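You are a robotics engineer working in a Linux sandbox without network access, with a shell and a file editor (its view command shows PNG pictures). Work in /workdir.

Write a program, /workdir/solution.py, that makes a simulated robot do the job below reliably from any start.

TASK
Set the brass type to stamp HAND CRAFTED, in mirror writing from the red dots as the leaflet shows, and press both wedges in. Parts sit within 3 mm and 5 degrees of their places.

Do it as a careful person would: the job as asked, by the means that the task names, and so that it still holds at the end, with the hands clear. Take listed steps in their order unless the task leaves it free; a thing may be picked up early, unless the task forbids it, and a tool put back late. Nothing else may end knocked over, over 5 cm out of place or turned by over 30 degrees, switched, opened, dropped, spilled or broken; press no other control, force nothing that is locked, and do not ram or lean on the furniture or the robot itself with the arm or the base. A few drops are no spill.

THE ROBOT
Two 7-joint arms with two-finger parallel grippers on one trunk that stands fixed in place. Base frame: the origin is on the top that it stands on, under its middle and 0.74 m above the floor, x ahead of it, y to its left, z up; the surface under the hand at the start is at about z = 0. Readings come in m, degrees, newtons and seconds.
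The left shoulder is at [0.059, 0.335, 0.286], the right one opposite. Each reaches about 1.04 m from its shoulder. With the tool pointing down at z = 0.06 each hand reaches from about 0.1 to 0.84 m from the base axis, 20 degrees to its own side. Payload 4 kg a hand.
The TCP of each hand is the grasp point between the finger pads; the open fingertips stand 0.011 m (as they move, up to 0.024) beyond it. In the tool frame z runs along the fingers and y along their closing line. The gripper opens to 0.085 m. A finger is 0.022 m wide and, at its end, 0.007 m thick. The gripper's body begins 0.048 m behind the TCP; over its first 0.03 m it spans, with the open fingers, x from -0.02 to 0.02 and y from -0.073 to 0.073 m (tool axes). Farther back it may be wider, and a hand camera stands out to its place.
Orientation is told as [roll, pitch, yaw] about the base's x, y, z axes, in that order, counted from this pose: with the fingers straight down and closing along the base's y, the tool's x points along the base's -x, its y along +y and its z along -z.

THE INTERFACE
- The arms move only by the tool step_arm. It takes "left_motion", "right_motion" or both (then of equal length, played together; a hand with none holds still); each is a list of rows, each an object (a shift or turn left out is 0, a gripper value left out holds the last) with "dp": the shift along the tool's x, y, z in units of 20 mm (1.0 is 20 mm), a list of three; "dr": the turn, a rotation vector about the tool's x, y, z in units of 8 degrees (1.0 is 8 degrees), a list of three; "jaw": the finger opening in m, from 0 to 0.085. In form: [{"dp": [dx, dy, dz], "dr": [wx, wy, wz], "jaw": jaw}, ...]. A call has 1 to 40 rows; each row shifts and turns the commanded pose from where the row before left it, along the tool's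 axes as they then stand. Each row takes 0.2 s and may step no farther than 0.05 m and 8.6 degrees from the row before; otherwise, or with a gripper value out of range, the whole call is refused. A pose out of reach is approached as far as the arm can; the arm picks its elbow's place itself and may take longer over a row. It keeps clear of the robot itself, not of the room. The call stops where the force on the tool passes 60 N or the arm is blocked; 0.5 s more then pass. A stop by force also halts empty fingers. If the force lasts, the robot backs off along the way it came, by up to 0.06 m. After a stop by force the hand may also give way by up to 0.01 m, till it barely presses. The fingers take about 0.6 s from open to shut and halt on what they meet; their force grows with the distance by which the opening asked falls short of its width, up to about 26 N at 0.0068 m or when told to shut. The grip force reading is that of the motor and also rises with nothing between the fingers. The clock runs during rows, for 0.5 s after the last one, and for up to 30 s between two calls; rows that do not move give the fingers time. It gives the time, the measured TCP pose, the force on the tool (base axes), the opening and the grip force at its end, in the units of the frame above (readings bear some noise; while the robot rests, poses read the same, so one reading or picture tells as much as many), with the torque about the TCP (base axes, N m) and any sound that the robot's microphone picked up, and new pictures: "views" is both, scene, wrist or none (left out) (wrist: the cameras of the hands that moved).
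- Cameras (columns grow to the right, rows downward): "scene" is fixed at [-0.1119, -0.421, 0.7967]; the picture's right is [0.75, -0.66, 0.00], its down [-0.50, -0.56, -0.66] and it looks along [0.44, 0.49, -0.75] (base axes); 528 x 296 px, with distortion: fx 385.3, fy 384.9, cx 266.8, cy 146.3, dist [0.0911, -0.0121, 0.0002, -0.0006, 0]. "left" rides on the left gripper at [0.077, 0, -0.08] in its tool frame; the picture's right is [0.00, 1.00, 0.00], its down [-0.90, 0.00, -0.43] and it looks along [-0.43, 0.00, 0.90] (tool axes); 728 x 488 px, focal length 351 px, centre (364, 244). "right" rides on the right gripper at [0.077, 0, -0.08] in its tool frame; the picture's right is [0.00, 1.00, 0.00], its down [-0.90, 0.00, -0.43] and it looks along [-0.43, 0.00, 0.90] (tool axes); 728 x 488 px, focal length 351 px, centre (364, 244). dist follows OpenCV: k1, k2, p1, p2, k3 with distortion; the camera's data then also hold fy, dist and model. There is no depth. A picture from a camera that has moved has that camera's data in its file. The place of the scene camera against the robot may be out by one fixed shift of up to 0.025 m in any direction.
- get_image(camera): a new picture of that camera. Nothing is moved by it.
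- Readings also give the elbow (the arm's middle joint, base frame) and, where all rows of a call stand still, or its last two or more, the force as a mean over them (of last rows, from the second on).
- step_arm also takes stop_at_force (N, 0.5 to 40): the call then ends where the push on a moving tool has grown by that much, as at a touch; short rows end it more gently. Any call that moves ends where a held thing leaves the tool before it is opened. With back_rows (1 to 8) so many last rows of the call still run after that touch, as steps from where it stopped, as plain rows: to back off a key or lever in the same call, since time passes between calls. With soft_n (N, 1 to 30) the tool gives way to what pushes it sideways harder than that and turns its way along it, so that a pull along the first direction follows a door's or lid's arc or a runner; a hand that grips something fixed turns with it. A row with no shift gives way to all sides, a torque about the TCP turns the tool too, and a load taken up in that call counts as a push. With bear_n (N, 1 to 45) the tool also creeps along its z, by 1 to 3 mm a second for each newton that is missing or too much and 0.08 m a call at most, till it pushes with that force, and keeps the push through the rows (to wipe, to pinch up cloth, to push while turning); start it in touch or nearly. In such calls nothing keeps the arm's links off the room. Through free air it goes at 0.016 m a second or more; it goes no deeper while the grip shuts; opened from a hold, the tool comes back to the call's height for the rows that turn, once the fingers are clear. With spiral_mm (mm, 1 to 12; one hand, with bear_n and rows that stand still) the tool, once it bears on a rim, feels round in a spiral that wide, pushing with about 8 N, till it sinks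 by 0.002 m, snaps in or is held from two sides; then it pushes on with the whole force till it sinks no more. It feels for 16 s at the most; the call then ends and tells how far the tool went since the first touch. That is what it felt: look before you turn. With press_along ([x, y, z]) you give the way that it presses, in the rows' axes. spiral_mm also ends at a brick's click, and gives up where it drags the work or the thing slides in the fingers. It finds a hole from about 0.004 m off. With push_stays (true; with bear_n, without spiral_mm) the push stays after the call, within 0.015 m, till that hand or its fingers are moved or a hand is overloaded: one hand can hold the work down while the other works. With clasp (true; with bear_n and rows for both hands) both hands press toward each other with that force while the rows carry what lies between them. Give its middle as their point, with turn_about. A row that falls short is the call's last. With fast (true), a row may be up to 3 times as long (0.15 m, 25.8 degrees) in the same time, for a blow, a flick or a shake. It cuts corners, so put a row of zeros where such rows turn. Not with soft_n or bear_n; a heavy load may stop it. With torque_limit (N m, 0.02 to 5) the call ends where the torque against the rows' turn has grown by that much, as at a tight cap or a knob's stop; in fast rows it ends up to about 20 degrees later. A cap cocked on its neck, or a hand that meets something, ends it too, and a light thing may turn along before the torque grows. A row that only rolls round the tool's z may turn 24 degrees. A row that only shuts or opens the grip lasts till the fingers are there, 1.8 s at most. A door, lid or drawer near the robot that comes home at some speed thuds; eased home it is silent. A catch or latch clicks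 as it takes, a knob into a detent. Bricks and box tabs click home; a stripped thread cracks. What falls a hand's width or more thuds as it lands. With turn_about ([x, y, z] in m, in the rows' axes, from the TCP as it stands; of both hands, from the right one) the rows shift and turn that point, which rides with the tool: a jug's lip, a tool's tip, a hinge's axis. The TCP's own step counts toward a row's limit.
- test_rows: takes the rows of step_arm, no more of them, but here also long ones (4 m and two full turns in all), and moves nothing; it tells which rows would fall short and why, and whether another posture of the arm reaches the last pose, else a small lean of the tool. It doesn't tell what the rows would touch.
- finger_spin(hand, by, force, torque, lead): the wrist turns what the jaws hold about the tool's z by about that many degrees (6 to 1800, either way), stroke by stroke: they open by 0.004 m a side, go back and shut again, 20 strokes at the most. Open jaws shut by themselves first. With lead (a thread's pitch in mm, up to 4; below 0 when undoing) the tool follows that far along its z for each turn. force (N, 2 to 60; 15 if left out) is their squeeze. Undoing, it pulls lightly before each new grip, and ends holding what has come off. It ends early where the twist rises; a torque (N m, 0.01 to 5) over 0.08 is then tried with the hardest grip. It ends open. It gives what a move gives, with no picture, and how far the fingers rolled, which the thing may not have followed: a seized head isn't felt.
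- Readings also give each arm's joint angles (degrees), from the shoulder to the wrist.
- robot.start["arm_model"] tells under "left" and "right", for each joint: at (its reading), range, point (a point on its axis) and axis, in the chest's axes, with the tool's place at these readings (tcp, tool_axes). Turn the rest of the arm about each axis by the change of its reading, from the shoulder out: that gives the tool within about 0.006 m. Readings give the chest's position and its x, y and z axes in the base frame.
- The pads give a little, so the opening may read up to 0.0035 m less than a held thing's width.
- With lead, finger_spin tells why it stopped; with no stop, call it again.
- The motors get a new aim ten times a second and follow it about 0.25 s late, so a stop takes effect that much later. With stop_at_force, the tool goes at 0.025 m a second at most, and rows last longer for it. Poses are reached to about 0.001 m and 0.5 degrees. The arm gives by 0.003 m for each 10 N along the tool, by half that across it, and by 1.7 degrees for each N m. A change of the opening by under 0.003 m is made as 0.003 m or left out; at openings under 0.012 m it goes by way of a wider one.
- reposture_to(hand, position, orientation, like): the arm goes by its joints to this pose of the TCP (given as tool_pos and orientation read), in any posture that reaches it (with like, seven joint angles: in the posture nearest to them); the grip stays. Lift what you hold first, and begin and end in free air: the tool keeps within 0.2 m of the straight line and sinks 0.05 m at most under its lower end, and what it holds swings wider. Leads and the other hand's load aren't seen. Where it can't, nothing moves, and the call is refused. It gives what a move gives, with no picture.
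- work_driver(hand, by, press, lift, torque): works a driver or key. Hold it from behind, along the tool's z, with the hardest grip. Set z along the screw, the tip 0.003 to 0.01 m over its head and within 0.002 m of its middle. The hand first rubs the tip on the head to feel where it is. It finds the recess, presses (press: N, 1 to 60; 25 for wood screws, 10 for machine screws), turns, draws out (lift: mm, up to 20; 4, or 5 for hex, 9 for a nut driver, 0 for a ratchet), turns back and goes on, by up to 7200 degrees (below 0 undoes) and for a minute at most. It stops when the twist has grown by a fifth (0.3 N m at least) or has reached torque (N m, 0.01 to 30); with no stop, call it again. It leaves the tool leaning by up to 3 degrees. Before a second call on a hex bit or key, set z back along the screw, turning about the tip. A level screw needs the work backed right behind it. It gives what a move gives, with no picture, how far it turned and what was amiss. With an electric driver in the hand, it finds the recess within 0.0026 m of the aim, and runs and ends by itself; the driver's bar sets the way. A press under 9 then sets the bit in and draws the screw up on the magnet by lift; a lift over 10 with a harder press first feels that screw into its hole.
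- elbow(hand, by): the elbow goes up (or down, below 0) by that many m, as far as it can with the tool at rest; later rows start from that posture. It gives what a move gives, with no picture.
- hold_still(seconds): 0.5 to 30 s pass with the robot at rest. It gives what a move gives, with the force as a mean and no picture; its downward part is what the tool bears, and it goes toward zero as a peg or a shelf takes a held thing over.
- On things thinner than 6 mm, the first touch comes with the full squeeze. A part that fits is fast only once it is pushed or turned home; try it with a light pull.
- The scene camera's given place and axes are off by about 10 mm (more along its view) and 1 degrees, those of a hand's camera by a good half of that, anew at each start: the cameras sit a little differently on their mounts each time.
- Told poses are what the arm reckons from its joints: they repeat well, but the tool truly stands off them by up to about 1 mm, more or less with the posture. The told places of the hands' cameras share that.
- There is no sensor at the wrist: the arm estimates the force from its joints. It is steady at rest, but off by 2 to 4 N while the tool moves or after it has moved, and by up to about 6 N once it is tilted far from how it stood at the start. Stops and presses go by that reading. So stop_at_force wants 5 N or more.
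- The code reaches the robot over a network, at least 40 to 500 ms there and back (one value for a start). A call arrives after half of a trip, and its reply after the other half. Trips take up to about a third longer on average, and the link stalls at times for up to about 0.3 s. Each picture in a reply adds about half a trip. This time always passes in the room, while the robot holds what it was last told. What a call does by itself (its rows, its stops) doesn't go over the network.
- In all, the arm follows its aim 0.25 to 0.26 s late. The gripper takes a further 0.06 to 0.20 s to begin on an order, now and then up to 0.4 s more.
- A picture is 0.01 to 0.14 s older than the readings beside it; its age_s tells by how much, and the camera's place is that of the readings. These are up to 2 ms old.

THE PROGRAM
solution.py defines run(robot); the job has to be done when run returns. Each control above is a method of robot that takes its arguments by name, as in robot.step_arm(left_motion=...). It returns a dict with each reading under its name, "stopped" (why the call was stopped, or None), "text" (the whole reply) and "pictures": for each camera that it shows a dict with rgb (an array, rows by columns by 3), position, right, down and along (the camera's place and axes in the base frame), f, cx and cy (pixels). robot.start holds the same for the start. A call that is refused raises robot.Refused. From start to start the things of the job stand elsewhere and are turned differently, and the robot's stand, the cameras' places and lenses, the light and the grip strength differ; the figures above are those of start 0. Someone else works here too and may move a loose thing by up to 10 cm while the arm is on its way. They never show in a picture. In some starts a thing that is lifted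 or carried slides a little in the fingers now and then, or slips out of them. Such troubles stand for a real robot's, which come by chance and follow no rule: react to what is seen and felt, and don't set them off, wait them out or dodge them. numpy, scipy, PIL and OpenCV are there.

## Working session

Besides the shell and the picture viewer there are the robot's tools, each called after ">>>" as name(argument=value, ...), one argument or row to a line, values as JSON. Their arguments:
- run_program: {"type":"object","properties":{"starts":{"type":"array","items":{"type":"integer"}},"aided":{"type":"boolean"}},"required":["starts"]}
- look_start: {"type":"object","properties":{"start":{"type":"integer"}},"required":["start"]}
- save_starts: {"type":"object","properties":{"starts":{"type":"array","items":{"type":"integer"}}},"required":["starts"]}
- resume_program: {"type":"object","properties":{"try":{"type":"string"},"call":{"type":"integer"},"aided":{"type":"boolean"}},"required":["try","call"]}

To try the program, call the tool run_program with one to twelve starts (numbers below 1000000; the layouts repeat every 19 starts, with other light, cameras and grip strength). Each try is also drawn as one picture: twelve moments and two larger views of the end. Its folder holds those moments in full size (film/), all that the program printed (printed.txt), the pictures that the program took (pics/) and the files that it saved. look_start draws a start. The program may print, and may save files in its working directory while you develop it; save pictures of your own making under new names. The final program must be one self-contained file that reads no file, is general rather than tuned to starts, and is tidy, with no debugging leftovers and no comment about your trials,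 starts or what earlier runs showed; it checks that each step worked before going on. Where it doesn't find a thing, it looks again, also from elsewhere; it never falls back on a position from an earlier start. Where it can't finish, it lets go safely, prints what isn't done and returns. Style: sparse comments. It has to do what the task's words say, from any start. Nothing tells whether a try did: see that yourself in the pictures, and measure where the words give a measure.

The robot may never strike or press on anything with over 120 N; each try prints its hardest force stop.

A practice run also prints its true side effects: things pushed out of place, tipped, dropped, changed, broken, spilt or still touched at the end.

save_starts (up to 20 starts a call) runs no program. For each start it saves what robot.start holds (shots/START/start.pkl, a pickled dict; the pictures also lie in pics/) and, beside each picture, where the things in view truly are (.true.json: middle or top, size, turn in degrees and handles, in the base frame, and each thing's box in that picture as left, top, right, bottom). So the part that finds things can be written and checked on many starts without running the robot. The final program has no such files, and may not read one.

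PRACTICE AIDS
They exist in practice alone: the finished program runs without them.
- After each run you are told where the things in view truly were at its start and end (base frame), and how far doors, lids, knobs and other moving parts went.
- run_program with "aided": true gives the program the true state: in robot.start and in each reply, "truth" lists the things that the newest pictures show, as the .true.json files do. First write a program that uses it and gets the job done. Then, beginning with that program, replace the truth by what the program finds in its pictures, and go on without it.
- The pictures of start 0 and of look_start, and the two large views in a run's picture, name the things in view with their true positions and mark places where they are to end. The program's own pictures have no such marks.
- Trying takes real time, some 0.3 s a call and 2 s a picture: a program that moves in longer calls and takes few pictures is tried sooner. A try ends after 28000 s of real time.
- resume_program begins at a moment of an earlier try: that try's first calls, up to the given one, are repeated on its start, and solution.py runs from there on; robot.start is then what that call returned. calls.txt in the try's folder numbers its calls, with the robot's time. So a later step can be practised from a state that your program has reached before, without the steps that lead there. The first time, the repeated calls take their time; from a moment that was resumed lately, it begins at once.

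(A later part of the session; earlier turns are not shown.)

```bash
cd /workdir && wc -l dev/src/* && cat dev/src/80_job.py
```

```text
  150 dev/src/10_geom.py
  126 dev/src/20_parts.py
  146 dev/src/30_hand.py
  166 dev/src/40_view.py
  149 dev/src/45_finder.py
  228 dev/src/50_scene.py
  193 dev/src/60_mover.py
  202 dev/src/70_handler.py
  333 dev/src/80_job.py
 1693 total
# ---------------------------------------------------------------- the job

PATIENCE = 24


class Job(Handler):
    def __init__(self, robot):
        super().__init__(robot, Scene())
        self.ready, self.unsure, self.locked = False, False, 0
        self.homes, self.at_risk = [], []

    # -- getting to know the bench

    def locate_holder(self, arms):
        spots = [(330, -20), (330, 80), (330, -120), (250, 0), (400, 0), (300, 200), (300, -220)]
        if self.ready:
            spots.insert(0, self.scene.holder[:2, 3])
        for yaw, spot in itertools.product((90, 150), spots):
            view = self.look_at(np.r_[spot, 0.0], 300, arms[0].sign * yaw, 0.2, arms=arms, opening=85)
            holder = self.scene.holder_in(view)
            if holder is not None:
                return holder
        raise Trouble('the holder is not to be seen')

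    def calibrate(self, arm):
        sightings, holder = [], self.scene.holder
        for yaw, ahead, aside, height in ((175, 45, 0, 125), (90, 45, 50, 125), (90, 20, -50, 95), (15, 35, 0, 110)):
            pose = tool_pose(np.r_[holder[:2, 3], height], arm.sign * yaw + self.doubt * self.random.normal())
            move = self.choose([pose @ frame((-ahead, aside, 0))], 0, 85, arms=[arm])
            if move:
                self.go(move)
                view = arm.look(85)
                seen = find_holder(view)
                if seen is not None:
                    sightings.append((view.tool, view.to_camera @ seen))
        mount, holder, miss = calibrate(sightings, holder) if len(sightings) > 2 else (None, None, np.inf)
        note('calibrated', arm.side, len(sightings), miss)
        if miss > 1:
            raise Trouble('the %s camera could not be calibrated' % arm.side)
        arm.mount = mount
        self.scene.centre_on(holder)

    def strips(self, shift=(0, 0)):
        return [self.scene.board[:3, 3] + (shift[0] - 35, shift[1] + y, 0) for y in np.arange(-3, 4) * 105.0]

    def set_up(self):
        for step, arm in itertools.product((self.draw_back, self.park), self.arms):
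            step(arm)
        self.scene.centre_on(self.locate_holder(self.arms[:1]))
        views = []
        for arm in self.arms:
            self.calibrate(arm)
            for point in self.strips()[3::arm.sign]:
                views.append(self.look_at(point, 255, arm.sign * 90, 0.1, 20, [arm], 85))
        self.scene.fit_board(views)
        self.scene.fit_leaflet(views)
        for view in views:
            self.scene.observe(view)
        note('parts', [(part.kind, part.place.round().tolist()) for part in self.scene.parts])
        self.homes = [copy.copy(part) for part in self.scene.parts if part.kind in SPARES]
        self.ready = True

    # -- finding the next part

    def candidates(self, kind):
        """Parts that are, or may turn out to be, of this kind: the surest and nearest first."""
        parts = [part for part in self.scene.parts if part.kind == kind or part.kind == BRASS and kind != WEDGE]
        return sorted(parts, key=lambda part: (not part.detail, part.kind != kind, not part.upright,
                                               np.linalg.norm(part.place - self.scene.holder[:3, 3])
                                               + 60 * self.doubt * self.random.random()))

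    def search(self, is_found):
        """Looks over the bench, beginning where a part was last known to be."""
        points = self.strips(self.random.uniform(-50, 50, 2))
        if self.scene.lead is not None:
            lead = np.r_[self.scene.lead[:2], BOARD_TOP]
            points = [lead] + sorted(points, key=lambda point: np.linalg.norm(point - lead))
        self.scene.lead = None
        for point in points:
            self.scene.observe(self.look_at(point, 265, slant=20, opening=85))
            if is_found():
                return True
        return False

    def sight(self, part, view, trusted):
        """What a new picture shows in the place of this part; a trusted part outlasts a poor picture."""
        near = [new for new in self.scene.observe(view) if view.gap(new.place, part.place) < 14]
        if trusted and not any(new.detail for new in near):
            near = [part]
        self.scene.forget(part)
        self.scene.parts = [old for old in self.scene.parts if old not in near
                            and view.gap(old.place, part.place) > (10 if old.detail else 20)] + near
        return min(near, key=lambda new: view.gap(new.place, part.place) + 14 * (not new.detail), default=None)

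    def telling_side(self, part, tried):
        """A wedge shows its taper from the side, a fallen block its face from the end."""
        way = part.pose[:3, 1] if part.kind == WEDGE or abs(part.pose[2, 2]) > 0.5 else -part.pose[:3, 2]
        yaw = max(heading(way) + np.array([10, 190, 100, 280, -35, 145]),
                  key=lambda yaw: min([35] + [abs(wrap(yaw - other)) for other in tried]))
        view = self.look_at(part.place, 165, yaw, 0.12, 37)
        tried += [yaw, heading(part.place - view.eye)]
        return view

    def inspect(self, part, slot):
        """Looks closely at a part. One that is not a readable block is looked at until it is clear how it lies."""
        grasp, tried, views = part.upright and part.detail and self.setting_grasp(part, slot), [], []
        for attempt in range(5):
            if attempt or part.detail and not grasp:
                view = self.telling_side(part, tried)
            elif grasp:
                view = self.look_at(part.place, 172, tool_angles(grasp.move.pose)[0], 0.1, arms=[grasp.move.arm])
            else:
                view = self.look_at(part.place, 195, slant=12, opening=85)
            part = self.sight(part, view, attempt > 0)
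            if part is None or part.kind in GLYPHS:
                break
            if part.detail and view.shows(view.project(part.hull())).all():
                views.append(view)
                best, rival = study(views, part, self.scene.level(part.place), self.scene.around(part))
                note('study', part.kind, best.place, best.pose[:3, 2], 'fit %.2f %.2f' % (best.fit, rival.fit))
                part.body, part.pose, part.fit = best.body, best.pose, best.fit
                if best.fit - rival.fit > (0.12 if part.kind == WEDGE else 0.3):
                    break
        return part

    def pick_out(self, slot):
        """The part to deal with next, freshly seen: one that is astray on the holder, else one for this slot."""
        strays = self.scene.strays()
        if not (strays or self.candidates(slot.kind) or self.search(lambda: self.candidates(slot.kind))):
            raise Trouble('no %s is to be seen' % slot.name)
        part = self.inspect((strays or self.candidates(slot.kind))[0], slot.pose)
        note('inspected', slot.kind, part and (part.kind, part.place, part.pose[:3, 2], round(part.fit, 2)))
        self.lost = part is None and not self.scene.is_complete()
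        return part

    def fetch(self, part, slot):
        """Takes the part up if it is ready for the slot, and tells so. Else brings it a step nearer to that."""
        if part is None:
            return False
        strays = self.scene.strays()
        if part.kind == slot.kind and part.upright and part.detail and strays in ([], [part]):
            grasp = self.setting_grasp(part, slot.pose)
            if grasp:
                self.take(part, grasp)
                return True
        if part.kind in (slot.kind, BRASS) or part in strays:
            self.bring_out(part)
        return False

    # -- setting

    def grip_is_true(self, view, part):
        """Whether the part still sits between the pads as it was taken."""
        expected = view.tool @ part.pose
        if part.kind == WEDGE:
            pose, fit = fit_edges(body_tracer([view], part.body), expected, (2, 0.4, 0, 0, 0, 0), (10, 6, 3), view.tool)
        else:
            pose, fit = max((match_glyph(view, part.kind, shifted(expected, view.tool[:3, 0] * shift),
                                         (2, 0.5, 0, 0, 0, 0), view.tool) for shift in (-2, 0, 2)), key=lambda fit: fit[1])
        note('grip', part.kind, carry(inverse(view.tool), pose[:3, 3]) - part.place, round(fit, 2))
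        return apart(pose, expected)[0] < 3 and fit > (0.3 if part.kind == WEDGE else 0.65)

    def is_set(self, view, slot):
        if slot.kind == WEDGE:
            pose, fit = fit_edges(body_tracer([view], slot.body), shifted(slot.pose, Z), (1, 0.4, 1.5, 0, 0, 0),
                                  (6, 3), slot.pose)
            top = view.project(carry(slot.pose, DISC / 2 + Z * slot.half[2]))
            good = fit > 0.25 and apart(slot.pose, pose)[0] < 3.5 and view.sample(view.woodiness, top).mean() > 0.035
            note('wood', view.sample(view.woodiness, top).mean())
        else:
            pose, fit = match_glyph(view, slot.kind, slot.pose, (2, 1, 0, 0, 0, 5), slot.pose)
            good = fit > 0.88 and np.less(apart(slot.pose, pose), (2.5, 4)).all()
        note('set', slot.kind, round(fit, 2), carry(inverse(slot.pose), pose[:3, 3]), good)
        return good

    def recount(self, row):
        """Looks how much of a row stands in its place; whatever else is on the holder counts as loose."""
        count = 0
        for yaw in (0, 180):
            view = self.look_at(carry(self.scene.holder, (0, ROW_Y[row], 13)), 175, yaw, 0.05, 22, opening=85)
            self.scene.refit_holder(view)
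            while count <= len(ROWS[row]) and self.is_set(view, self.scene.slot(row, count)):
                count += 1
            if count >= self.scene.filled[row]:
                break
        self.scene.filled[row], self.unsure = count, False
        self.scene.parts = [part for part in self.scene.parts if part not in self.scene.strays()]
        self.scene.observe(view)

    def enter(self, arm, entry):
        """Lowers a part into the slot; if it lands on the rim, it is rubbed across until it drops in."""
        arm.slide(shifted(entry, Z * (HEIGHT + 8)))
        for sweep in (2.5, 4, None):
            high = self.feel(arm, entry, -Z, (2, 4))
            note('down', round(high, 1), arm.force)
            if high < 5.5:
                return high
            if sweep is None or high > 16:
                raise Trouble('the %s did not enter the slot' % self.held[1].name)
            arm.play([shifted(entry, Z * (high - 2) + self.scene.holder[:3, 1] * sweep * np.sin(phase))
                      for phase in np.linspace(0, 2 * np.pi, 21)])

    def insert(self, row):
        arm, part = self.held
        gap = 0 if part.kind == WEDGE else GAP
        hover = self.carry_over(self.scene.next_slot(row).pose @ frame(-X * gap))
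        view = arm.look()
        self.check_held()
        if not self.grip_is_true(view, part):
            raise Trouble('the %s has shifted in the fingers' % part.name)
        self.scene.refit_holder(view, [view.tool @ part.pose @ frame(Z * drop) for drop in (0, -4)], part.body)
        seat, along = self.scene.next_slot(row).pose @ inverse(part.pose), self.scene.holder[:3, 0]
        for hand in self.arms:
            hand.snapped = False
        high = self.enter(arm, shifted(seat, -along * gap))
        if gap:
            arm.play([shifted(seat, Z * (high + 0.3) - along * gap)])
            short = self.feel(arm, shifted(seat, Z * (high + 0.3)), along, (2, 4, 6))
            note('slid', round(short, 1), arm.force)
        self.release()
        arm.slide(hover)
        view = arm.look()
        self.scene.refit_holder(view, [self.scene.next_slot(row).pose], part.body)
        done = self.is_set(view, self.scene.next_slot(row))
        self.scene.filled[row] += done
        self.scene.observe(view)
        self.unsure = self.scene.filled[row] == len(ROWS[row])
        if not done:
            raise Trouble('the %s does not sit right' % part.name)

    def press(self, row):
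        """Pushes the wedge home with the shut fingertips, beside the last letter; they are stiff along their width."""
        wedge = self.scene.slot(row, len(ROWS[row]))
        top = wedge.pose @ frame(Z * (wedge.half[2] + 2.5))
        poses = np.array([tool_pose(carry(top, (-7, 0, finger_reach(0))), heading(top[:3, 0]) + angle)
                          for angle in (0, 180)])
        move = self.choose(poses, 0, 0, CARRY_HEIGHT - top[2, 3], then=shifted(poses, -Z * 25))
        if move is None:
            raise Trouble('the wedge cannot be reached')
        arm = move.arm
        self.go(move)
        arm.jaws(0)
        arm.slide(shifted(move.pose, Z * 3), stop_at_force=12)
        free, start, drift = arm.force[2], arm.pose, np.zeros(3)
        for _ in range(14):
            arm.slide(shifted(arm.aim, -Z * 3 - drift), 1.0)
            push, drift = arm.force[2] - free, (arm.pose - start)[:3, 3] * (1, 1, 0)
            straight = np.linalg.norm(drift) < 2.5
            home = straight and push > (22 if any(hand.snapped for hand in self.arms) else 46)
            note('press', arm.pose[2, 3], round(push, 1), arm.snapped, drift)
            if home or arm.stopped or not straight:
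                break
        arm.slide(shifted(start, Z * 12), 4)
        view = arm.look(DEPTH + 12)
        self.scene.refit_holder(view)
        there = self.is_set(view, wedge)
        if not (there and home):
            self.scene.filled[row] -= 1
            if there and not any(hand.snapped for hand in self.arms):
                self.bring_out(wedge)
            raise Trouble('the wedge did not go home')
        self.locked += 1

    def restore(self, home):
        """Sees to it that a spare letter, near which something has fallen, stands as it stood."""
        part = self.pick_out(home)
        if part and part.kind == home.kind:
            shift, angle = apart(part.pose, home.pose)
            if shift < 30 and min(angle, 180 - angle) < 20:
                return self.at_risk.remove(home)
        if self.fetch(part, home):
            self.carry_over(home.pose)
            self.lower(home.pose)

    # -- the order of things

    def advance(self):
        """Does the next thing that brings the job on."""
        scene, row = self.scene, self.locked
        if not self.ready:
            return self.set_up()
        if scene.holder_lost:
            scene.holder, scene.holder_lost = self.locate_holder(self.arms), False
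        if self.lost and scene.lead is not None:
            self.at_risk += [home for home in self.homes
                             if home not in self.at_risk and np.linalg.norm((home.place - scene.lead)[:2]) < 130]
        if self.unsure and row < len(ROWS):
            self.recount(row)
        if self.lost:
            self.lost = False
            self.search(scene.is_complete)
        if row == len(ROWS):
            return self.restore(self.at_risk[0])
        if scene.filled[row] > len(ROWS[row]):
            return self.press(row)
        if self.fetch(self.pick_out(scene.next_slot(row)), scene.next_slot(row)):
            self.insert(row)

    def undone(self):
        return (['row %s is not set and wedged' % text for text in ROWS[self.locked:]]
                + ['the spare %s may be out of place' % home.name for home in self.at_risk])

    def work(self):
        """Goes on until all is done or nothing has been gained for long. Returns the last trouble."""
        idle, best, reason = 0, 0, 'the parts could not be made ready'
        while self.undone() and idle < PATIENCE:
            checkpoint(self)
            try:
                self.free_hands()
                self.advance()
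            except (Trouble, self.robot.Refused) as trouble:
                note('TROUBLE', trouble)
                self.doubt, self.unsure, reason = min(self.doubt + 2, 10), self.ready, str(trouble)
                self.lost |= idle % 4 == 3
            idle += 1
            self.doubt = max(self.doubt, min(idle - 4, 10))
            if sum(self.scene.filled) + self.locked > best:
                idle, best, self.doubt = 0, sum(self.scene.filled) + self.locked, 0
        return reason

    def finish(self):
        for step in (self.free_hands, *(functools.partial(self.park, arm) for arm in self.arms)):
            try:
                step()
            except (Trouble, self.robot.Refused) as trouble:
                print('Could not clear the hands:', trouble)


def run(robot):
    job = Job(robot)
    reason = job.work()
    job.finish()
    print('Not done: %s (%s).' % ('; '.join(job.undone()), reason) if job.undone() else 'Both rows are set and wedged.')
```

```bash
cd /workdir && cat dev/src/70_handler.py
```

```text
# ---------------------------------------------------------------- grasps

PROUD = 1.5
GAP = 5.0
Grasp = collections.namedtuple('Grasp', 'move opening grip axes')


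def grasp_at(part, across, pitch, offset, tip_z):
    """The tool pose with the pads on the part's two sides and their lowest corner at this height."""
    pose = tool_pose((0, 0, 0), heading(across) - 90, pitch)
    tip = part.place + offset * np.cross(Z, across)
    tip[2] = tip_z + PAD_HALF * abs(np.sin(np.radians(pitch)))
    return shifted(pose, tip - pose[:3, 2] * finger_reach(DEPTH))


def pad_area(part, axis, grasp):
    face = lattice(*np.roll(part.half, -1 - axis)[:2] - 0.5, 1).reshape(-1, 3)
    face = carry(inverse(grasp) @ part.pose, np.roll(face, axis + 1, 1))
    return np.sum((np.abs(face[:, 0]) < PAD_HALF) & (face[:, 2] < finger_reach(DEPTH)))


class Handler(Mover):
    """Takes parts up and puts them down."""

    def __init__(self, robot, scene):
        super().__init__(robot, scene)
        self.held, self.lost, self.blocked = None, False, []

    def dread(self, pose):
        """The added cost of a grasp that is like those which were blocked."""
        return 15 * sum(max(apart(pose, other)) < 12 for other in self.blocked)

    def setting_grasp(self, part, slot):
        """From straight above, with the pads short of the side that is to meet its neighbour."""
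        poses, costs, grips = [], [], []
        for half_turn, sign, depth, proud in itertools.product((0, 180)[:1 + (part.kind in SYMMETRIC)], (1, -1),
                                                               (9, 6.5), (PROUD, 3.5, 0)):
            pose = part.pose @ spin(half_turn)
            across = sign * pose[:3, 1]
            offset = (part.half[0] - proud - PAD_HALF) * (pose[:3, 0] @ np.cross(Z, across))
            poses.append(grasp_at(part, across, 0, offset, part.place[2] + part.half[2] - depth))
            grips.append(inverse(poses[-1]) @ pose)
            costs.append(9 - depth + abs(proud - PROUD) + self.dread(poses[-1]))
        then = np.array([slot @ inverse(grip) for grip in grips])
        rise = max(CARRY_HEIGHT - (part.place[2] - part.half[2]), 30)
        for opening in (DEPTH + 12, DEPTH + 7):
            move = self.choose(poses, np.array(costs), opening, rise, ignore=part, then=then)
            if move:
                return Grasp(move, opening, grips[move.index], UPRIGHT)
        return None

    def moving_grasp(self, part):
        """A grasp for taking a part to a free spot, and for turning it toward upright on the way if it can."""
        level, options = self.scene.level(part.place), []
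        hand, radii = hand_balls(DEPTH + 12, 100)
        for axis, sign, quarter in itertools.product(np.flatnonzero(np.abs(part.pose[2, :3]) < 0.5),
                                                     (1, -1), (0, 90, -90)):
            across = sign * part.pose[:3, axis]
            axes = turn(across * quarter) @ part.pose[:3, :3]
            if quarter and axes[2, 2] < part.pose[2, 2] + 0.5:
                continue
            pitches = (-28, -35, 35, 55, 62) if quarter else (0, 10, -10, 20, -20, 35, -35)
            for pitch, offset, rise in itertools.product(pitches, (0, 2, -2, 4, -4, 6, -6, 8, -8, 11, -11, 15, -15), (2, 6, 10.6, 14)):
                grasp = grasp_at(part, across, pitch, offset, level + rise)
                put = resting(part.body, axes, np.zeros(3), 0) @ inverse(part.pose) @ grasp
                lowest, area = (carry(put, hand)[:, 2] - radii).min(), pad_area(part, axis, grasp)
                if lowest > 2 and area > 15 and put[2, 2] < -0.4:
                    cost = (max(200 - area, 0) / 25 + max(8 - lowest, 0) / 2 + (abs(pitch) / 15 + 20) * (not quarter)
                            + 30 * (part.kind == WEDGE and axis == 2) + 30 * (area < 50) + self.dread(grasp))
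                    options.append((grasp, cost, axes, 2 * part.half[axis]))
        grasps = []
        for width in {option[3] for option in options}:
            poses, costs, axes, _ = zip(*[option for option in options if option[3] == width])
            for spare in (12, 8, 5):
                move = self.choose(poses, np.array(costs) + 12 - spare, width + spare, CARRY_HEIGHT - level, ignore=part)
                if move:
                    grasps.append(Grasp(move, width + spare, inverse(move.pose) @ part.pose, axes[move.index]))
                if move and move.cost < 16:
                    break
        return min(grasps, key=lambda grasp: grasp.move.cost, default=None)

    def can_be_righted(self, part):
        grasp = part.upright or self.moving_grasp(part)
        return part.upright or grasp and grasp.axes[2, 2] > part.pose[2, 2] + 0.5

    def take(self, part, grasp):
        move, arm = grasp.move, grasp.move.arm
        self.go(move)
        arm.jaws(grasp.opening)
        self.scene.forget(part)
        self.lost = True
        arm.slide(move.pose, stop_at_force=12)
        if arm.stopped or apart(arm.pose, move.pose)[0] > 3:
            self.blocked.append(move.pose)
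            raise Trouble('the fingers met something on the way to the %s' % part.name)
        arm.jaws(0)
        width = 2 * np.abs(grasp.grip[1, :3]) @ part.half
        if arm.opening < 5 or abs(arm.opening - width) > 2 and part.kind != BRASS and part.detail:
            arm.jaws(grasp.opening)
            raise Trouble('the %s was not where it had been seen' % part.name)
        part.pose = grasp.grip
        self.held, self.lost, arm.load = (arm, part), False, part.hull()
        arm.slide(move.hover)
        self.check_held()

    def check_held(self):
        arm, part = self.held
        if arm.stopped or arm.opening < 5:
            raise Trouble('the %s slipped' % part.name)

    def release(self):
        arm, part = self.held
        arm.play([arm.pose])
        arm.jaws(arm.opening + 7)
        return self.let_go()

    def let_go(self):
        arm, part = self.held
        self.held, arm.load = None, np.zeros((0, 3))
        part.pose = arm.pose @ part.pose
        self.scene.lead = part.place
        return part

    def feel(self, arm, goal, way, extras):
        """Goes to the goal and on along the way until the hand is held back. Returns how far short it is then."""
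        for extra in extras:
            arm.slide(shifted(goal, way * extra), stop_at_force=10)
            if arm.stopped or (arm.aim - arm.pose)[:3, 3] @ way > 1.1:
                break
        if arm.opening < 5:
            raise Trouble('the part has left the fingers')
        return (goal - arm.pose)[:3, 3] @ way

    def free_spots(self, near):
        spots = carry(self.scene.board, lattice(*BOARD.half[:2] - 28, 20).reshape(-1, 3))
        room = np.min([box_distance(spots + Z * 10, pose, half) for pose, half, _ in self.scene.ground(0)[2:]], 0)
        costs = (np.linalg.norm(spots - near, axis=1) + np.linalg.norm(spots - self.scene.holder[:3, 3], axis=1)
                 + 8 * np.maximum(50 - room, 0) + 3 * np.maximum(230 - spots[:, 0], 0)) / 100 + self.scene.hazard(spots)
        picks = [k for k in np.argsort(costs) if room[k] > 25]
        return [(spots[k], costs[k]) for k in picks[:80:5]]

    def put_down(self, axes):
        """Stands what is held on a free spot of the board, with these axes but for a turn about the vertical."""
        arm, part = self.held
        rests, costs = map(np.array, zip(*[(resting(part.body, turn(Z * yaw) @ axes, spot, BOARD_TOP), cost)
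                                           for spot, cost in self.free_spots(arm.pose[:3, 3])
                                           for yaw in range(0, 360, 24)]))
        for _ in range(6):
            move = self.choose(rests @ inverse(part.pose), costs, arm.opening + 8, CARRY_HEIGHT - BOARD_TOP, [arm])
            if move is None:
                raise Trouble('there is no room to put the %s down' % part.name)
            if self.can_be_righted(Part(part.kind, part.body, rests[move.index])):
                break
            costs += [15 * (max(apart(rest, rests[move.index])) < 60) for rest in rests]
        self.go(move)
        self.lower(rests[move.index])

    def carry_over(self, rest):
        """Brings what is held over the place where it is to rest. Returns the hand's pose there."""
        arm, part = self.held
        move = self.choose([rest @ inverse(part.pose)], 0, DEPTH + 7, CARRY_HEIGHT + part.half[2] - rest[2, 3], [arm])
        if move is None:
            raise Trouble('the place for the %s cannot be reached' % part.name)
        self.go(move)
        return move.hover

    def lower(self, rest):
        arm, part = self.held
        hover, goal = arm.aim, rest @ inverse(part.pose)
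        arm.slide(shifted(goal, Z * 20))
        self.check_held()
        self.feel(arm, goal, -Z, (1.5, 3.5, 5.5))
        self.scene.parts.append(self.release())
        arm.slide(hover)

    def bring_out(self, part):
        if not part.detail:
            axes = turn(Z * self.random.uniform(0, 90))
            part.body, part.pose = LUMP, resting(LUMP, axes, part.place, self.scene.level(part.place))
        grasp = self.moving_grasp(part)
        if grasp is None:
            raise Trouble('the fingers find no room round the %s' % part.name)
        self.take(part, grasp)
        self.put_down(grasp.axes)

    def rise(self, arm):
        lowest = carry(arm.aim, hand_balls(arm.opening, 100, arm.load)[0])[:, 2].min()
        if lowest < CARRY_HEIGHT - 10:
            arm.lift(CARRY_HEIGHT - lowest)

    def free_hands(self):
        """After a trouble: lifts the hands, puts down what they hold, and looks where a lost part may lie."""
        if self.held and self.held[0].opening < 5:
            self.let_go()
            self.lost = True
        for arm in self.arms:
            self.rise(arm)
        if self.held:
            arm, part = self.held
            axes = arm.pose[:3, :3] @ part.pose[:3, :3]
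            self.put_down(max((UPRIGHT, INVERTED, ON_SIDE, ON_SIDE.T, ON_FRONT, ON_FRONT.T),
                              key=lambda rest: rest[2] @ axes[2]))
```

```bash
cd /workdir && cat dev/src/60_mover.py dev/src/50_scene.py
```

```text
# ---------------------------------------------------------------- planning moves

CARRY_HEIGHT = 62.0
Move = collections.namedtuple('Move', 'cost arm index pose hover stops')


class Mover:
    """Picks the arm and its posture for a move. Costs are counted in seconds, more or less."""

    def __init__(self, robot, scene):
        self.robot, self.scene = robot, scene
        self.arms = [Arm(robot, side) for side in ('left', 'right')]
        self.random, self.doubt = np.random.default_rng(0), 0.0
        self.parking = {}
        for arm in self.arms:
            pose = tool_pose(arm.base + (320, 0, 210), 180)
            self.parking[arm] = pose, arm.solve(pose[None], arm.seeds([pose])[0, :1])[0][0]

    def other(self, arm):
        return self.arms[arm is self.arms[0]]

    def pillar(self, arm):
        return [solid(arm.base, arm.base + Z * 286, 62), solid(arm.base + Z * 286, arm.base + Z * 286, 92)]

    def tall_things(self, arm, other_joints):
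        other = self.other(arm)
        poses, links = other.links(other_joints[None])
        balls = np.r_[np.c_[links[0], ARM_RADII], np.c_[carry(poses[0], HAND_BALLS[:, :3]), HAND_BALLS[:, 3]]]
        return (self.scene.furniture() + self.pillar(other) + [solid((-20, -73, -75), (20, 73, 24), 20, poses[0])]
                + [solid(ball[:3], ball[:3], ball[3] + 20) for ball in balls])

    def postures(self, arm, poses, hovers, near):
        """The cheapest posture at each hover from which the hand can go straight down to its pose."""
        seeds = arm.seeds(poses)
        count = seeds.shape[1]
        low, low_ok = arm.solve(np.repeat(poses, count, 0), seeds.reshape(-1, 7))
        high, high_ok = arm.solve(np.repeat(hovers, count, 0), low)
        things = self.tall_things(arm, self.parking[self.other(arm)][1])
        room = np.minimum(*(clearances(arm.links(joints)[1], ARM_RADII, things).min(1) for joints in (low, high)))
        costs = (np.abs(high - np.repeat(near, count, 0)).max(1) / 30 + np.abs(high[:, 2]) / 15 + (30 - room) / 8
                 + np.maximum(25 - np.abs(low[:, 5]), 0) / 4 + np.maximum(60 - low[:, 3], 0) / 8
                 + np.maximum(np.abs(low[:, 6]) - 155, 0) / 4 + 40 * (room < 0))
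        in_front = np.repeat(carry_each(poses, WRIST[None])[:, 0, 0] > arm.base[0] + 10, count)
        usable = low_ok & high_ok & in_front & (np.abs(high - low).max(1) < 25) & (room > -0.7 * self.doubt)
        costs = np.where(usable, costs, np.inf).reshape(-1, count)
        return high.reshape(-1, count, 7)[np.arange(len(poses)), costs.argmin(1)], costs.min(1)

    def choose(self, poses, costs, opening, rises=0.0, arms=None, ignore=None, then=None):
        """The best of these tool poses that keeps clear of everything, or None. Each may have one to follow."""
        poses = np.array(poses).reshape(-1, 4, 4)
        hovers = shifted(poses, Z * np.broadcast_to(rises, len(poses))[:, None])
        swept = skin((-PAD_HALF, -opening / 2, 12), (PAD_HALF, opening / 2, finger_reach(opening)), 4)
        points, radii = hand_balls(opening, 4 if np.any(rises) else 100, swept[:len(swept) * (ignore is not None)])
        room = clearances(carry_each(poses, points), radii, self.scene.ground(1.5, ignore))
        costs = np.where(room.min(1) > 0, costs + np.maximum(5 - room[:, 3:].min(1, initial=5), 0), np.inf)
        costs = costs + self.doubt * self.random.random(len(poses))
        points, radii = hand_balls(opening, 100)
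        moves = []
        for arm in arms or self.arms:
            things = self.tall_things(arm, self.parking[self.other(arm)][1]) + self.pillar(arm)
            room = np.min([clearances(carry_each(stage, points), radii, things).min(1)
                           for stage in (poses, (poses + hovers) / 2, hovers)], 0)
            totals = np.where(room > -0.7 * self.doubt, costs + np.maximum(15 - room, 0) / 4 + 40 * (room < 0), np.inf)
            picks = np.argsort(totals)[:min(np.isfinite(totals).sum(), 100)]
            if len(picks):
                joints, extra = self.postures(arm, poses[picks], hovers[picks], np.tile(arm.joints, (len(picks), 1)))
                if then is not None:
                    extra += self.postures(arm, then[picks], shifted(then[picks], Z * 40), joints)[1]
                totals = totals[picks] + extra + 3 * (not self.is_parked(self.other(arm)))
                moves += [Move(total, arm, pick, poses[pick], hovers[pick], [goal])
                          for total, pick, goal in zip(totals, picks, joints) if np.isfinite(total)]
        return self.first_with_route(sorted(moves, key=lambda move: move.cost))

    def first_with_route(self, moves):
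        unlike = []
        for move in moves:
            if len(unlike) < 10 and all(np.abs(move.stops[-1] - other.stops[-1]).max() > 15 for other in unlike):
                unlike.append(move)
        for ways, tries in ((self.ways, 10), (self.detours, 3)):
            for move in unlike[:tries]:
                stops = self.route(move.arm, ways(move.arm, move.stops[-1]), self.parking[self.other(move.arm)][1])
                if stops:
                    return move._replace(stops=stops)
        return None

    def burden(self, arm, stops):
        """The time that a way takes, and what it would cost if the load fell on the way."""
        total = 0
        for a, b in zip([arm.joints] + stops, stops):
            places = carry_each(arm.forward(np.linspace(a, b, 12))[0], arm.load.mean(0, keepdims=True))[:, 0]
            seconds = 0.7 + np.abs(b - a).max() / 20
            total += seconds * (1 + self.scene.hazard(places).mean())
        return total

    def ways(self, arm, goal):
        """Lists of postures that lead to the goal: direct, or with the hand on a set course."""
        shares = np.linspace(0, 1, max(int(np.abs(goal - arm.joints).max() / 40) + 3, 4))[1:-1, None]
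        start, end = arm.forward(np.array([arm.joints, goal]))[0][:, :3, 3]
        aside = turn(Z * heading(end - start)) @ Y
        ways, bulges = [[goal]], (0, 45, -45, 90, -90) if len(arm.load) else (0,)
        for arch, early, late in itertools.product((0, 30, 70, 120), bulges, bulges):
            places = (start + (end - start) * shares + arch * np.sin(np.pi * shares) ** 0.5 * Z
                      + np.interp(shares, np.linspace(0, 1, 4), (0, early, late, 0)) * aside)
            ways.append([*arm.bend_to(places, arm.joints + (goal - arm.joints) * shares), goal])
        return sorted(ways, key=lambda stops: self.burden(arm, stops)) if len(arm.load) else ways

    def detours(self, arm, goal):
        for spread, shares in ((8, [0.5]), (15, [0.5]), (12, [0.15, 0.5, 0.85]), (25, [0.5]), (25, [0.2, 0.5, 0.8])):
            for _ in range(60):
                detour = self.random.normal(0, spread, 7) * (1, 1, 1, 1, 0.5, 0.5, 1)
                yield [arm.joints + (goal - arm.joints) * share + detour for share in shares] + [goal]

    def route(self, arm, ways, other_joints):
        """The first of these ways that is clear, or None."""
        things = self.tall_things(arm, other_joints)
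        low_things = things + self.pillar(arm) + self.scene.ground(10)
        points, radii = hand_balls(arm.opening, 100, arm.load)

        def room(joints):
            poses, links = arm.links(joints)
            return np.c_[clearances(carry_each(poses, points), radii, low_things), clearances(links, ARM_RADII, things),
                         joints - arm.limits[:, 0] - 4, arm.limits[:, 1] - 4 - joints]

        def is_clear(a, b):
            joints = np.linspace(a, b, int(np.abs(b - a).max() / 4) + 2)
            places = arm.forward(joints)[0][:, :3, 3]
            bow = np.linalg.norm(places - np.linspace(places[0], places[-1], len(places)), axis=1).max()
            return bow < 150 and places[[0, -1], 2].min() - places[:, 2].min() < 35 and (room(joints) > least).all()

        least = None
        for stops in ways:
            if least is None:
                least = np.minimum(room(np.array([arm.joints, stops[-1]])).min(0), 0) - 2
            if (room(np.array(stops)) > least).all() and all(map(is_clear, [arm.joints] + stops, stops)):
                return stops
        return None

    def leg(self, arm, joints, pose=None):
        """Turns the joints evenly to a posture; a leg that the robot refuses is halved."""
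        pose = arm.forward(joints[None])[0][0] if pose is None else pose
        if np.abs(joints - arm.joints).max() < 8:
            arm.slide(pose)
        else:
            try:
                arm.repose(pose, joints)
            except self.robot.Refused:
                self.leg(arm, (arm.joints + joints) / 2)
                self.leg(arm, joints, pose)
        if arm.stopped or max(apart(arm.pose, pose)) > 4:
            raise Trouble(arm.stopped or 'the %s hand fell short' % arm.side)

    def travel(self, arm, stops, pose):
        for stop in stops[:-1]:
            self.leg(arm, stop)
        self.leg(arm, stops[-1], pose)

    def is_parked(self, arm):
        pose, joints = self.parking[arm]
        return max(apart(arm.pose, pose)) < 5 and np.abs(arm.joints - joints).max() < 9

    def park(self, arm):
        if not self.is_parked(arm):
            pose, goal = self.parking[arm]
            stops = self.route(arm, itertools.chain(self.ways(arm, goal), self.detours(arm, goal)), self.other(arm).joints)
            if not stops:
                raise Trouble('there is no clear way for the %s arm' % arm.side)
            self.travel(arm, stops, pose)

    def draw_back(self, arm):
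        out = (arm.pose[:3, 3] - arm.base) * (1, 1, 0)
        arm.slide(frame(arm.base + out * min(1, 330 / np.linalg.norm(out)) + Z * 210, arm.pose[:3, :3]))

    def go(self, move):
        self.park(self.other(move.arm))
        self.travel(move.arm, move.stops, move.hover)

    def look_at(self, point, distance, yaw=None, insist=0.03, slant=27, arms=None, opening=40):
        """A picture of a point, taken as nearly as possible with this yaw of the hand and at this slant."""
        poses, costs = [], []
        for angle, pitch, lean, aside, farther in itertools.product(range(0, 360, 15), (0, 20, -15), (0, -12),
                                                                    (0, -25, 25), (1, 1.2)):
            if abs(slant + lean + pitch - 25.5) < 22:
                pose = tool_pose((0, 0, 0), (yaw or 0) + angle, pitch)
                ray = turn(Z * ((yaw or 0) + angle + aside)) @ turn(Y * -(slant + lean)) @ -Z
                poses.append(shifted(pose, point - distance * farther * ray - carry(pose, CAMERA_MOUNT[:3, 3])))
                costs.append(abs(wrap(angle + aside)) * insist * (yaw is not None)
                             + abs(pitch) / 8 - lean / 4 + abs(aside) / 12 + 12 * (farther - 1))
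        high = carry_each(np.array(poses), hand_balls(opening, 100)[0])[..., 2].min(1) > CARRY_HEIGHT - 8
        move = self.choose(poses, np.where(high, costs, np.inf), opening, arms=arms)
        if move is None:
            raise Trouble('no camera can be brought to look there')
        self.go(move)
        return move.arm.look(opening)
# ---------------------------------------------------------------- what lies where

# Until they have been seen, holder and leaflet are taken to be as near as they can be, and so are wall and shelf.
TIGHTEST_STAND = (280, 115, HOLDER_TOP)
LEAFLET_NEAREST, LEAFLET_SLOPE, LEAFLET_HEIGHT = 152, 55, 330
CLUTTER_Y = 410


class Scene:
    def __init__(self):
        self.parts, self.filled, self.whites = [], [0, 0], {}
        self.lead, self.holder_lost = None, False
        self.centre_on(frame(TIGHTEST_STAND, turn(Z * -90)))

    def centre_on(self, holder):
        self.holder, self.board = holder, frame(np.r_[holder[:2, 3], BOARD_TOP], turn(Z * -90))
        self.room = frame(np.r_[holder[:2, 3], 0])
        self.stand_leaflet(LEAFLET_NEAREST, 0, 0, 450)

    def stand_leaflet(self, x, y, yaw, half_width):
        """Its frame lies in the middle of its foot, with x up the page."""
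        self.leaflet = self.room @ frame((x, y, 0), turn(Z * yaw) @ turn(Y * -LEAFLET_SLOPE))
        self.leaflet_half = half_width

    def leaflet_above(self, start, margin):
        return solid((start, -self.leaflet_half, -200), (LEAFLET_HEIGHT, self.leaflet_half, 0), margin, self.leaflet)

    def slot(self, row, index):
        """The part that belongs at this place of a row, with the row pushed up against the dot's end."""
        kind, end = (*ROWS[row], WEDGE)[index], SLOT_LENGTH / 2 - sum(WIDTHS[letter] for letter in ROWS[row][:index])
        half = BODIES[kind].half
        x = (end - SLOT_LENGTH / 2) / 2 if kind == WEDGE else end - half[0]
        return Part(kind, BODIES[kind], self.holder @ frame((x, ROW_Y[row], half[2] - SLOT_DEPTH)), detail=1)

    def next_slot(self, row):
        return self.slot(row, self.filled[row])

    @property
    def fixed(self):
        return [self.slot(row, index) for row, count in enumerate(self.filled) for index in range(count)]

    def contents(self):
        return [carry(inverse(self.holder), part.hull()) for part in self.fixed]

    def strays(self):
        """The loose parts on the holder, from the wedges' end."""
        return sorted((part for part in self.parts if self.level(part.place) > BOARD_TOP),
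                      key=lambda part: part.place @ self.holder[:3, 0])

    def forget(self, part):
        self.parts, self.lead = [other for other in self.parts if other is not part], part.place

    def is_complete(self):
        """Whether the loose parts that are known can fill what is left of the rows."""
        wanted = collections.Counter(kind for text, count in zip(ROWS, self.filled) for kind in (*text, WEDGE)[count:])
        known = collections.Counter(part.kind for part in self.parts if part.detail)
        missing = wanted - known
        return not missing[WEDGE] and sum(missing.values()) <= known[BRASS]

    def furniture(self):
        """Leaflet, walls, shelf, the things beside the board, and the robot's own camera mast."""
        return [self.leaflet_above(50, 12), solid((420, -2000, 0), (900, 2000, 2000), 25, self.room),
                solid((-2000, -900, 0), (2000, -610, 2000), 25, self.room),
                solid((65, -2000, 655), (900, 2000, 2000), 30, self.room),
                solid((-200, CLUTTER_Y, 0), (900, 2000, 45), 10, self.room),
                solid((0, 0, 0), (0, 0, 60), 60), solid((-110, -26, 90), (72, 26, 130), 10),
                solid((-25, -18, 0), (20, 18, 1000), 15)]

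    def ground(self, margin, ignore=None):
        return [solid((-2000, -2000, -100), (2000, 2000, 0), margin),
                solid(*BOARD.points[[0, 6]], margin, self.board), solid(*HOLDER.points[[0, 6]], margin, self.holder),
                *((part.pose, part.half, margin + 0.5) for part in self.parts + self.fixed if part is not ignore),
                self.leaflet_above(-20, margin)]

    def around(self, part):
        return [thing for thing in self.ground(0) if np.linalg.norm(thing[0][:3, 3] - part.place) > 11]

    def hazard(self, places):
        """How much harm a part could do by falling from these places; the spare letters must stay as they are."""
        x, y, z = carry(inverse(self.room), places).T
        harm = np.maximum(z - 75, 0) / 40 + np.maximum(x - 70, 0) / 20 + np.maximum(y - 330, 0) / 20
        for k, (pose, half, _) in enumerate(self.ground(0)[2:3 + len(self.parts)]):
            kind = self.parts[k - 1].kind if k else None
            weight = 2 if kind is None else 12 if kind in SPARES else 0.7
            away = box_distance(places * (1, 1, 0) + Z * pose[2, 3], pose, half)
            harm += weight * np.clip((42 - away) / 28, 0, 1)
        return harm

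    def level(self, place):
        """Height of what a part at this place rests on."""
        x, y, _ = np.abs(carry(inverse(self.holder), place))
        if x < HOLDER.half[0] and y < HOLDER.half[1]:
            return HOLDER_TOP - SLOT_DEPTH * (x < SLOT_LENGTH / 2 and abs(y - ROW_Y[0]) < 3)
        return BOARD_TOP * (np.abs(carry(inverse(self.board), place)[:2]) < BOARD.half[:2]).all()

    def levels(self, view, pixel):
        found = [z for z in (HOLDER_TOP, HOLDER_TOP - SLOT_DEPTH, BOARD_TOP, 0)
                 if self.level(view.on_level(pixel, z + 9)) == z]
        return found or [self.level(view.on_level(pixel, HOLDER_TOP))]

    def fit_board(self, views):
        def tracer(pose, reach):
            return [(view, *view.trace(pose, edges[:, ::-1], reach, rising=True)) for view in views
                    for edges in [BOARD_RIM[[view.slant(spot) < 1.5 for spot in carry(pose, BOARD_RIM.mean(1))]]]]

        board, share = fit_edges(tracer, self.board, (15, 15, 0, 0, 0, 2), (24, 12, 6, 3))
        note('board', board[:3, 3] - self.board[:3, 3], round(share, 2))
        if share > 0.3:
            self.board = board

    def fit_leaflet(self, views):
        """The green strip behind the board ends at the leaflet's foot, or 6 mm later for its raised edge."""
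        spots = lattice(35, 400, 1) + X * (LEAFLET_NEAREST + 35)
        seen, green = np.zeros((2, *spots.shape[:2]), bool)
        for view in views:
            self.prepare(view)
            pixels = view.project(carry(self.room, spots))
            seen |= view.shows(pixels)
            green |= view.shows(pixels) & (view.sample(view.green, pixels) > 0.5)
        ys, covered = spots[:, 0, 1], (seen & ~green)[:, -12:].any(1)
        if 380 < covered.sum() < 480:
            middle = np.median(ys[covered])
            inner = np.abs(ys - middle) < 180
            slope, gap = np.polyfit(ys[inner] - middle, green[inner].sum(1), 1)
            self.stand_leaflet(LEAFLET_NEAREST + gap - 6, middle, heading((1, -slope)), covered.sum() / 2 + 10)
        note('leaflet', covered.sum(), carry(inverse(self.room), self.leaflet[:3, 3]), heading(self.leaflet[:, 0]))

    def on_leaflet(self, view, pixels):
        up, along, _ = np.moveaxis(view.on_level(pixels, 0, self.leaflet), -1, 0)
        return (up > -1) & (np.abs(along) < self.leaflet_half)

    def holder_in(self, view):
        """The holder as this picture has it, or None. The leaflet's drawings of it lie beyond the board."""
        holder = find_holder(view, self.contents())
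        if holder is None or abs(holder[0, 3] - self.board[0, 3]) > 150:
            return None
        return frame(view.on_level(view.project(holder[:3, 3]), HOLDER_TOP), turn(Z * heading(holder[:, 0])))

    def refit_holder(self, view, poses=(), body=None):
        """Puts the holder where this picture has it; a body at these poses may be in the way."""
        self.prepare(view)
        view.hidden |= view.cover([carry(pose, body.points) for pose in poses], 4)
        holder, share = fit_edges(holder_tracer(view), self.holder, (2, 2, 0, 0, 0, 1), (6, 3, 2))
        note('holder', holder[:3, 3] - self.holder[:3, 3], round(share, 2))
        view.hidden = view.fingers
        if share < 0.4:
            self.holder_lost = True
            raise Trouble('the holder is not where it was')
        self.holder = holder

    def prepare(self, view):
        """Takes out the colour cast and hides what is known already."""
        if view.arm not in self.whites:
            pixels = view.project(carry(self.board, lattice(*BOARD.half[:2] - 20, 10).reshape(-1, 3)))
            self.whites[view.arm] = np.median(view.sample(view.rgb, pixels[view.shows(pixels)]), 0)
        view.balance(self.whites[view.arm])
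        view.hidden = view.fingers | view.cover([part.hull() for part in self.fixed], 4)

    def on_bench(self, view, pixels):
        """Whether a patch of brass or wood colour lies on the board or on the green top, and fits a few parts."""
        place = view.on_level(pixels.mean(0), BOARD_TOP)
        if not 30 < len(pixels) / view.scale(place) ** 2 < 3000 or view.slant(place) > 1.5:
            return False
        if self.level(place):
            return True
        ring = pixels[(pixels @ COMPASS.T).argmax(0)] + 5 * view.scale(place) * COMPASS
        ring = ring[view.shows(ring) & [not self.level(spot) for spot in view.on_level(ring, BOARD_TOP)]]
        return (len(ring) > 3 and place[1] < self.room[1, 3] + CLUTTER_Y and self.on_leaflet(view, pixels).mean() < 0.85
                and np.maximum(view.sample(view.green, ring), self.on_leaflet(view, ring)).mean() > 0.4)

    def detect(self, view):
        """The parts in a picture, and the mask of all that looks like one."""
        found, warm = [], np.zeros(view.grey.shape, bool)
        page = self.on_leaflet(view, np.stack(np.meshgrid(*map(np.arange, view.size)), -1))
        least = 0.11 + np.maximum(0.31 * self.board_sides(view), 0.15 * page)
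        for pixels in blobs((cv2.blur(view.warmth, (3, 3)) > least) & ~view.hidden):
            if self.on_bench(view, pixels):
                warm[pixels[:, 1], pixels[:, 0]] = True
                found += max((read_glyphs(view, pixels, level) for level in self.levels(view, pixels.mean(0))),
                             key=lambda parts: sum(part.fit for part in parts))
        dots = [carry(self.holder, dot + corners((-3, -3, 0), (3, 3, 0))) for dot in DOTS]
        taken = view.cover([part.hull() for part in found] + dots, 4)
        wood = cv2.blur(view.woodiness, (5, 5)) > 0
        for kind, mask in ((WEDGE, wood), (BRASS, ~wood)):
            for pixels in blobs(warm & mask & ~taken):
                warmth = view.warmth[pixels[:, 1], pixels[:, 0]]
                others = (taken | warm) * (1 - marked(view, pixels))
                found += self.loose(view, pixels[warmth >= 0.55 * np.median(warmth)], others, kind)
        return found, warm

    def board_sides(self, view):
        eye = carry(inverse(self.board), view.eye)
        strips = [carry(self.board, np.r_[ends, ends - Z * BOARD_TOP]) for ends in BOARD_RIM
                  if np.cross(eye - ends[0], ends[1] - ends[0])[2] > 0]
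        return view.cover([strip for strip in strips if max(map(view.slant, strip)) < 3], 3)

    def loose(self, view, pixels, others, kind):
        area = len(pixels) / view.scale(view.on_level(pixels.mean(0), BOARD_TOP)) ** 2 if len(pixels) else 0
        if area < 90:
            return []
        part, miss, level = min(((*match_outline(view, pixels, others, level, kind), level)
                                 for level in self.levels(view, pixels.mean(0))), key=lambda trial: trial[1])
        if miss > 1.3 and area > 650:
            spread = pixels - pixels.mean(0)
            first = spread @ np.linalg.svd(spread, full_matrices=False)[2][0] > 0
            return [part for half in (first, ~first)
                    for part in self.loose(view, pixels[half], others + marked(view, pixels[~half]), kind)]
        return [study([view], part, level, self.around(part))[0] if part.detail else part]

    def observe(self, view):
        """Brings the list of loose parts up to date with a new picture, and returns what that shows."""
        holder = self.holder_in(view)
        self.holder_lost |= holder is not None and max(apart(holder, self.holder)) > 12
        note('holder seen', holder is not None and np.round(apart(holder, self.holder), 1), self.holder_lost)
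        self.prepare(view)
        found, warm = self.detect(view)
        fresh = found[:]
        for old in self.parts[:]:
            near = [new for new in fresh if view.gap(new.place, old.place) < 11]
            if near and max(new.worth() for new in near) < 0.7 * old.worth():
                fresh = [new for new in fresh if new not in near]
            elif near or view.shows(view.project(old.hull())).all() and view.slant(old.place) < 1.2 \
                    and not view.sample(warm * np.float32(1), view.project(old.place + DISC / 2)).mean() > 0.5:
                self.parts.remove(old)
        known = [part for part in self.parts + fresh if part.detail]
        self.parts = [part for part in self.parts + fresh
                      if part.detail or all(np.linalg.norm(part.place - other.place) > 22 for other in known)]
        return found
```

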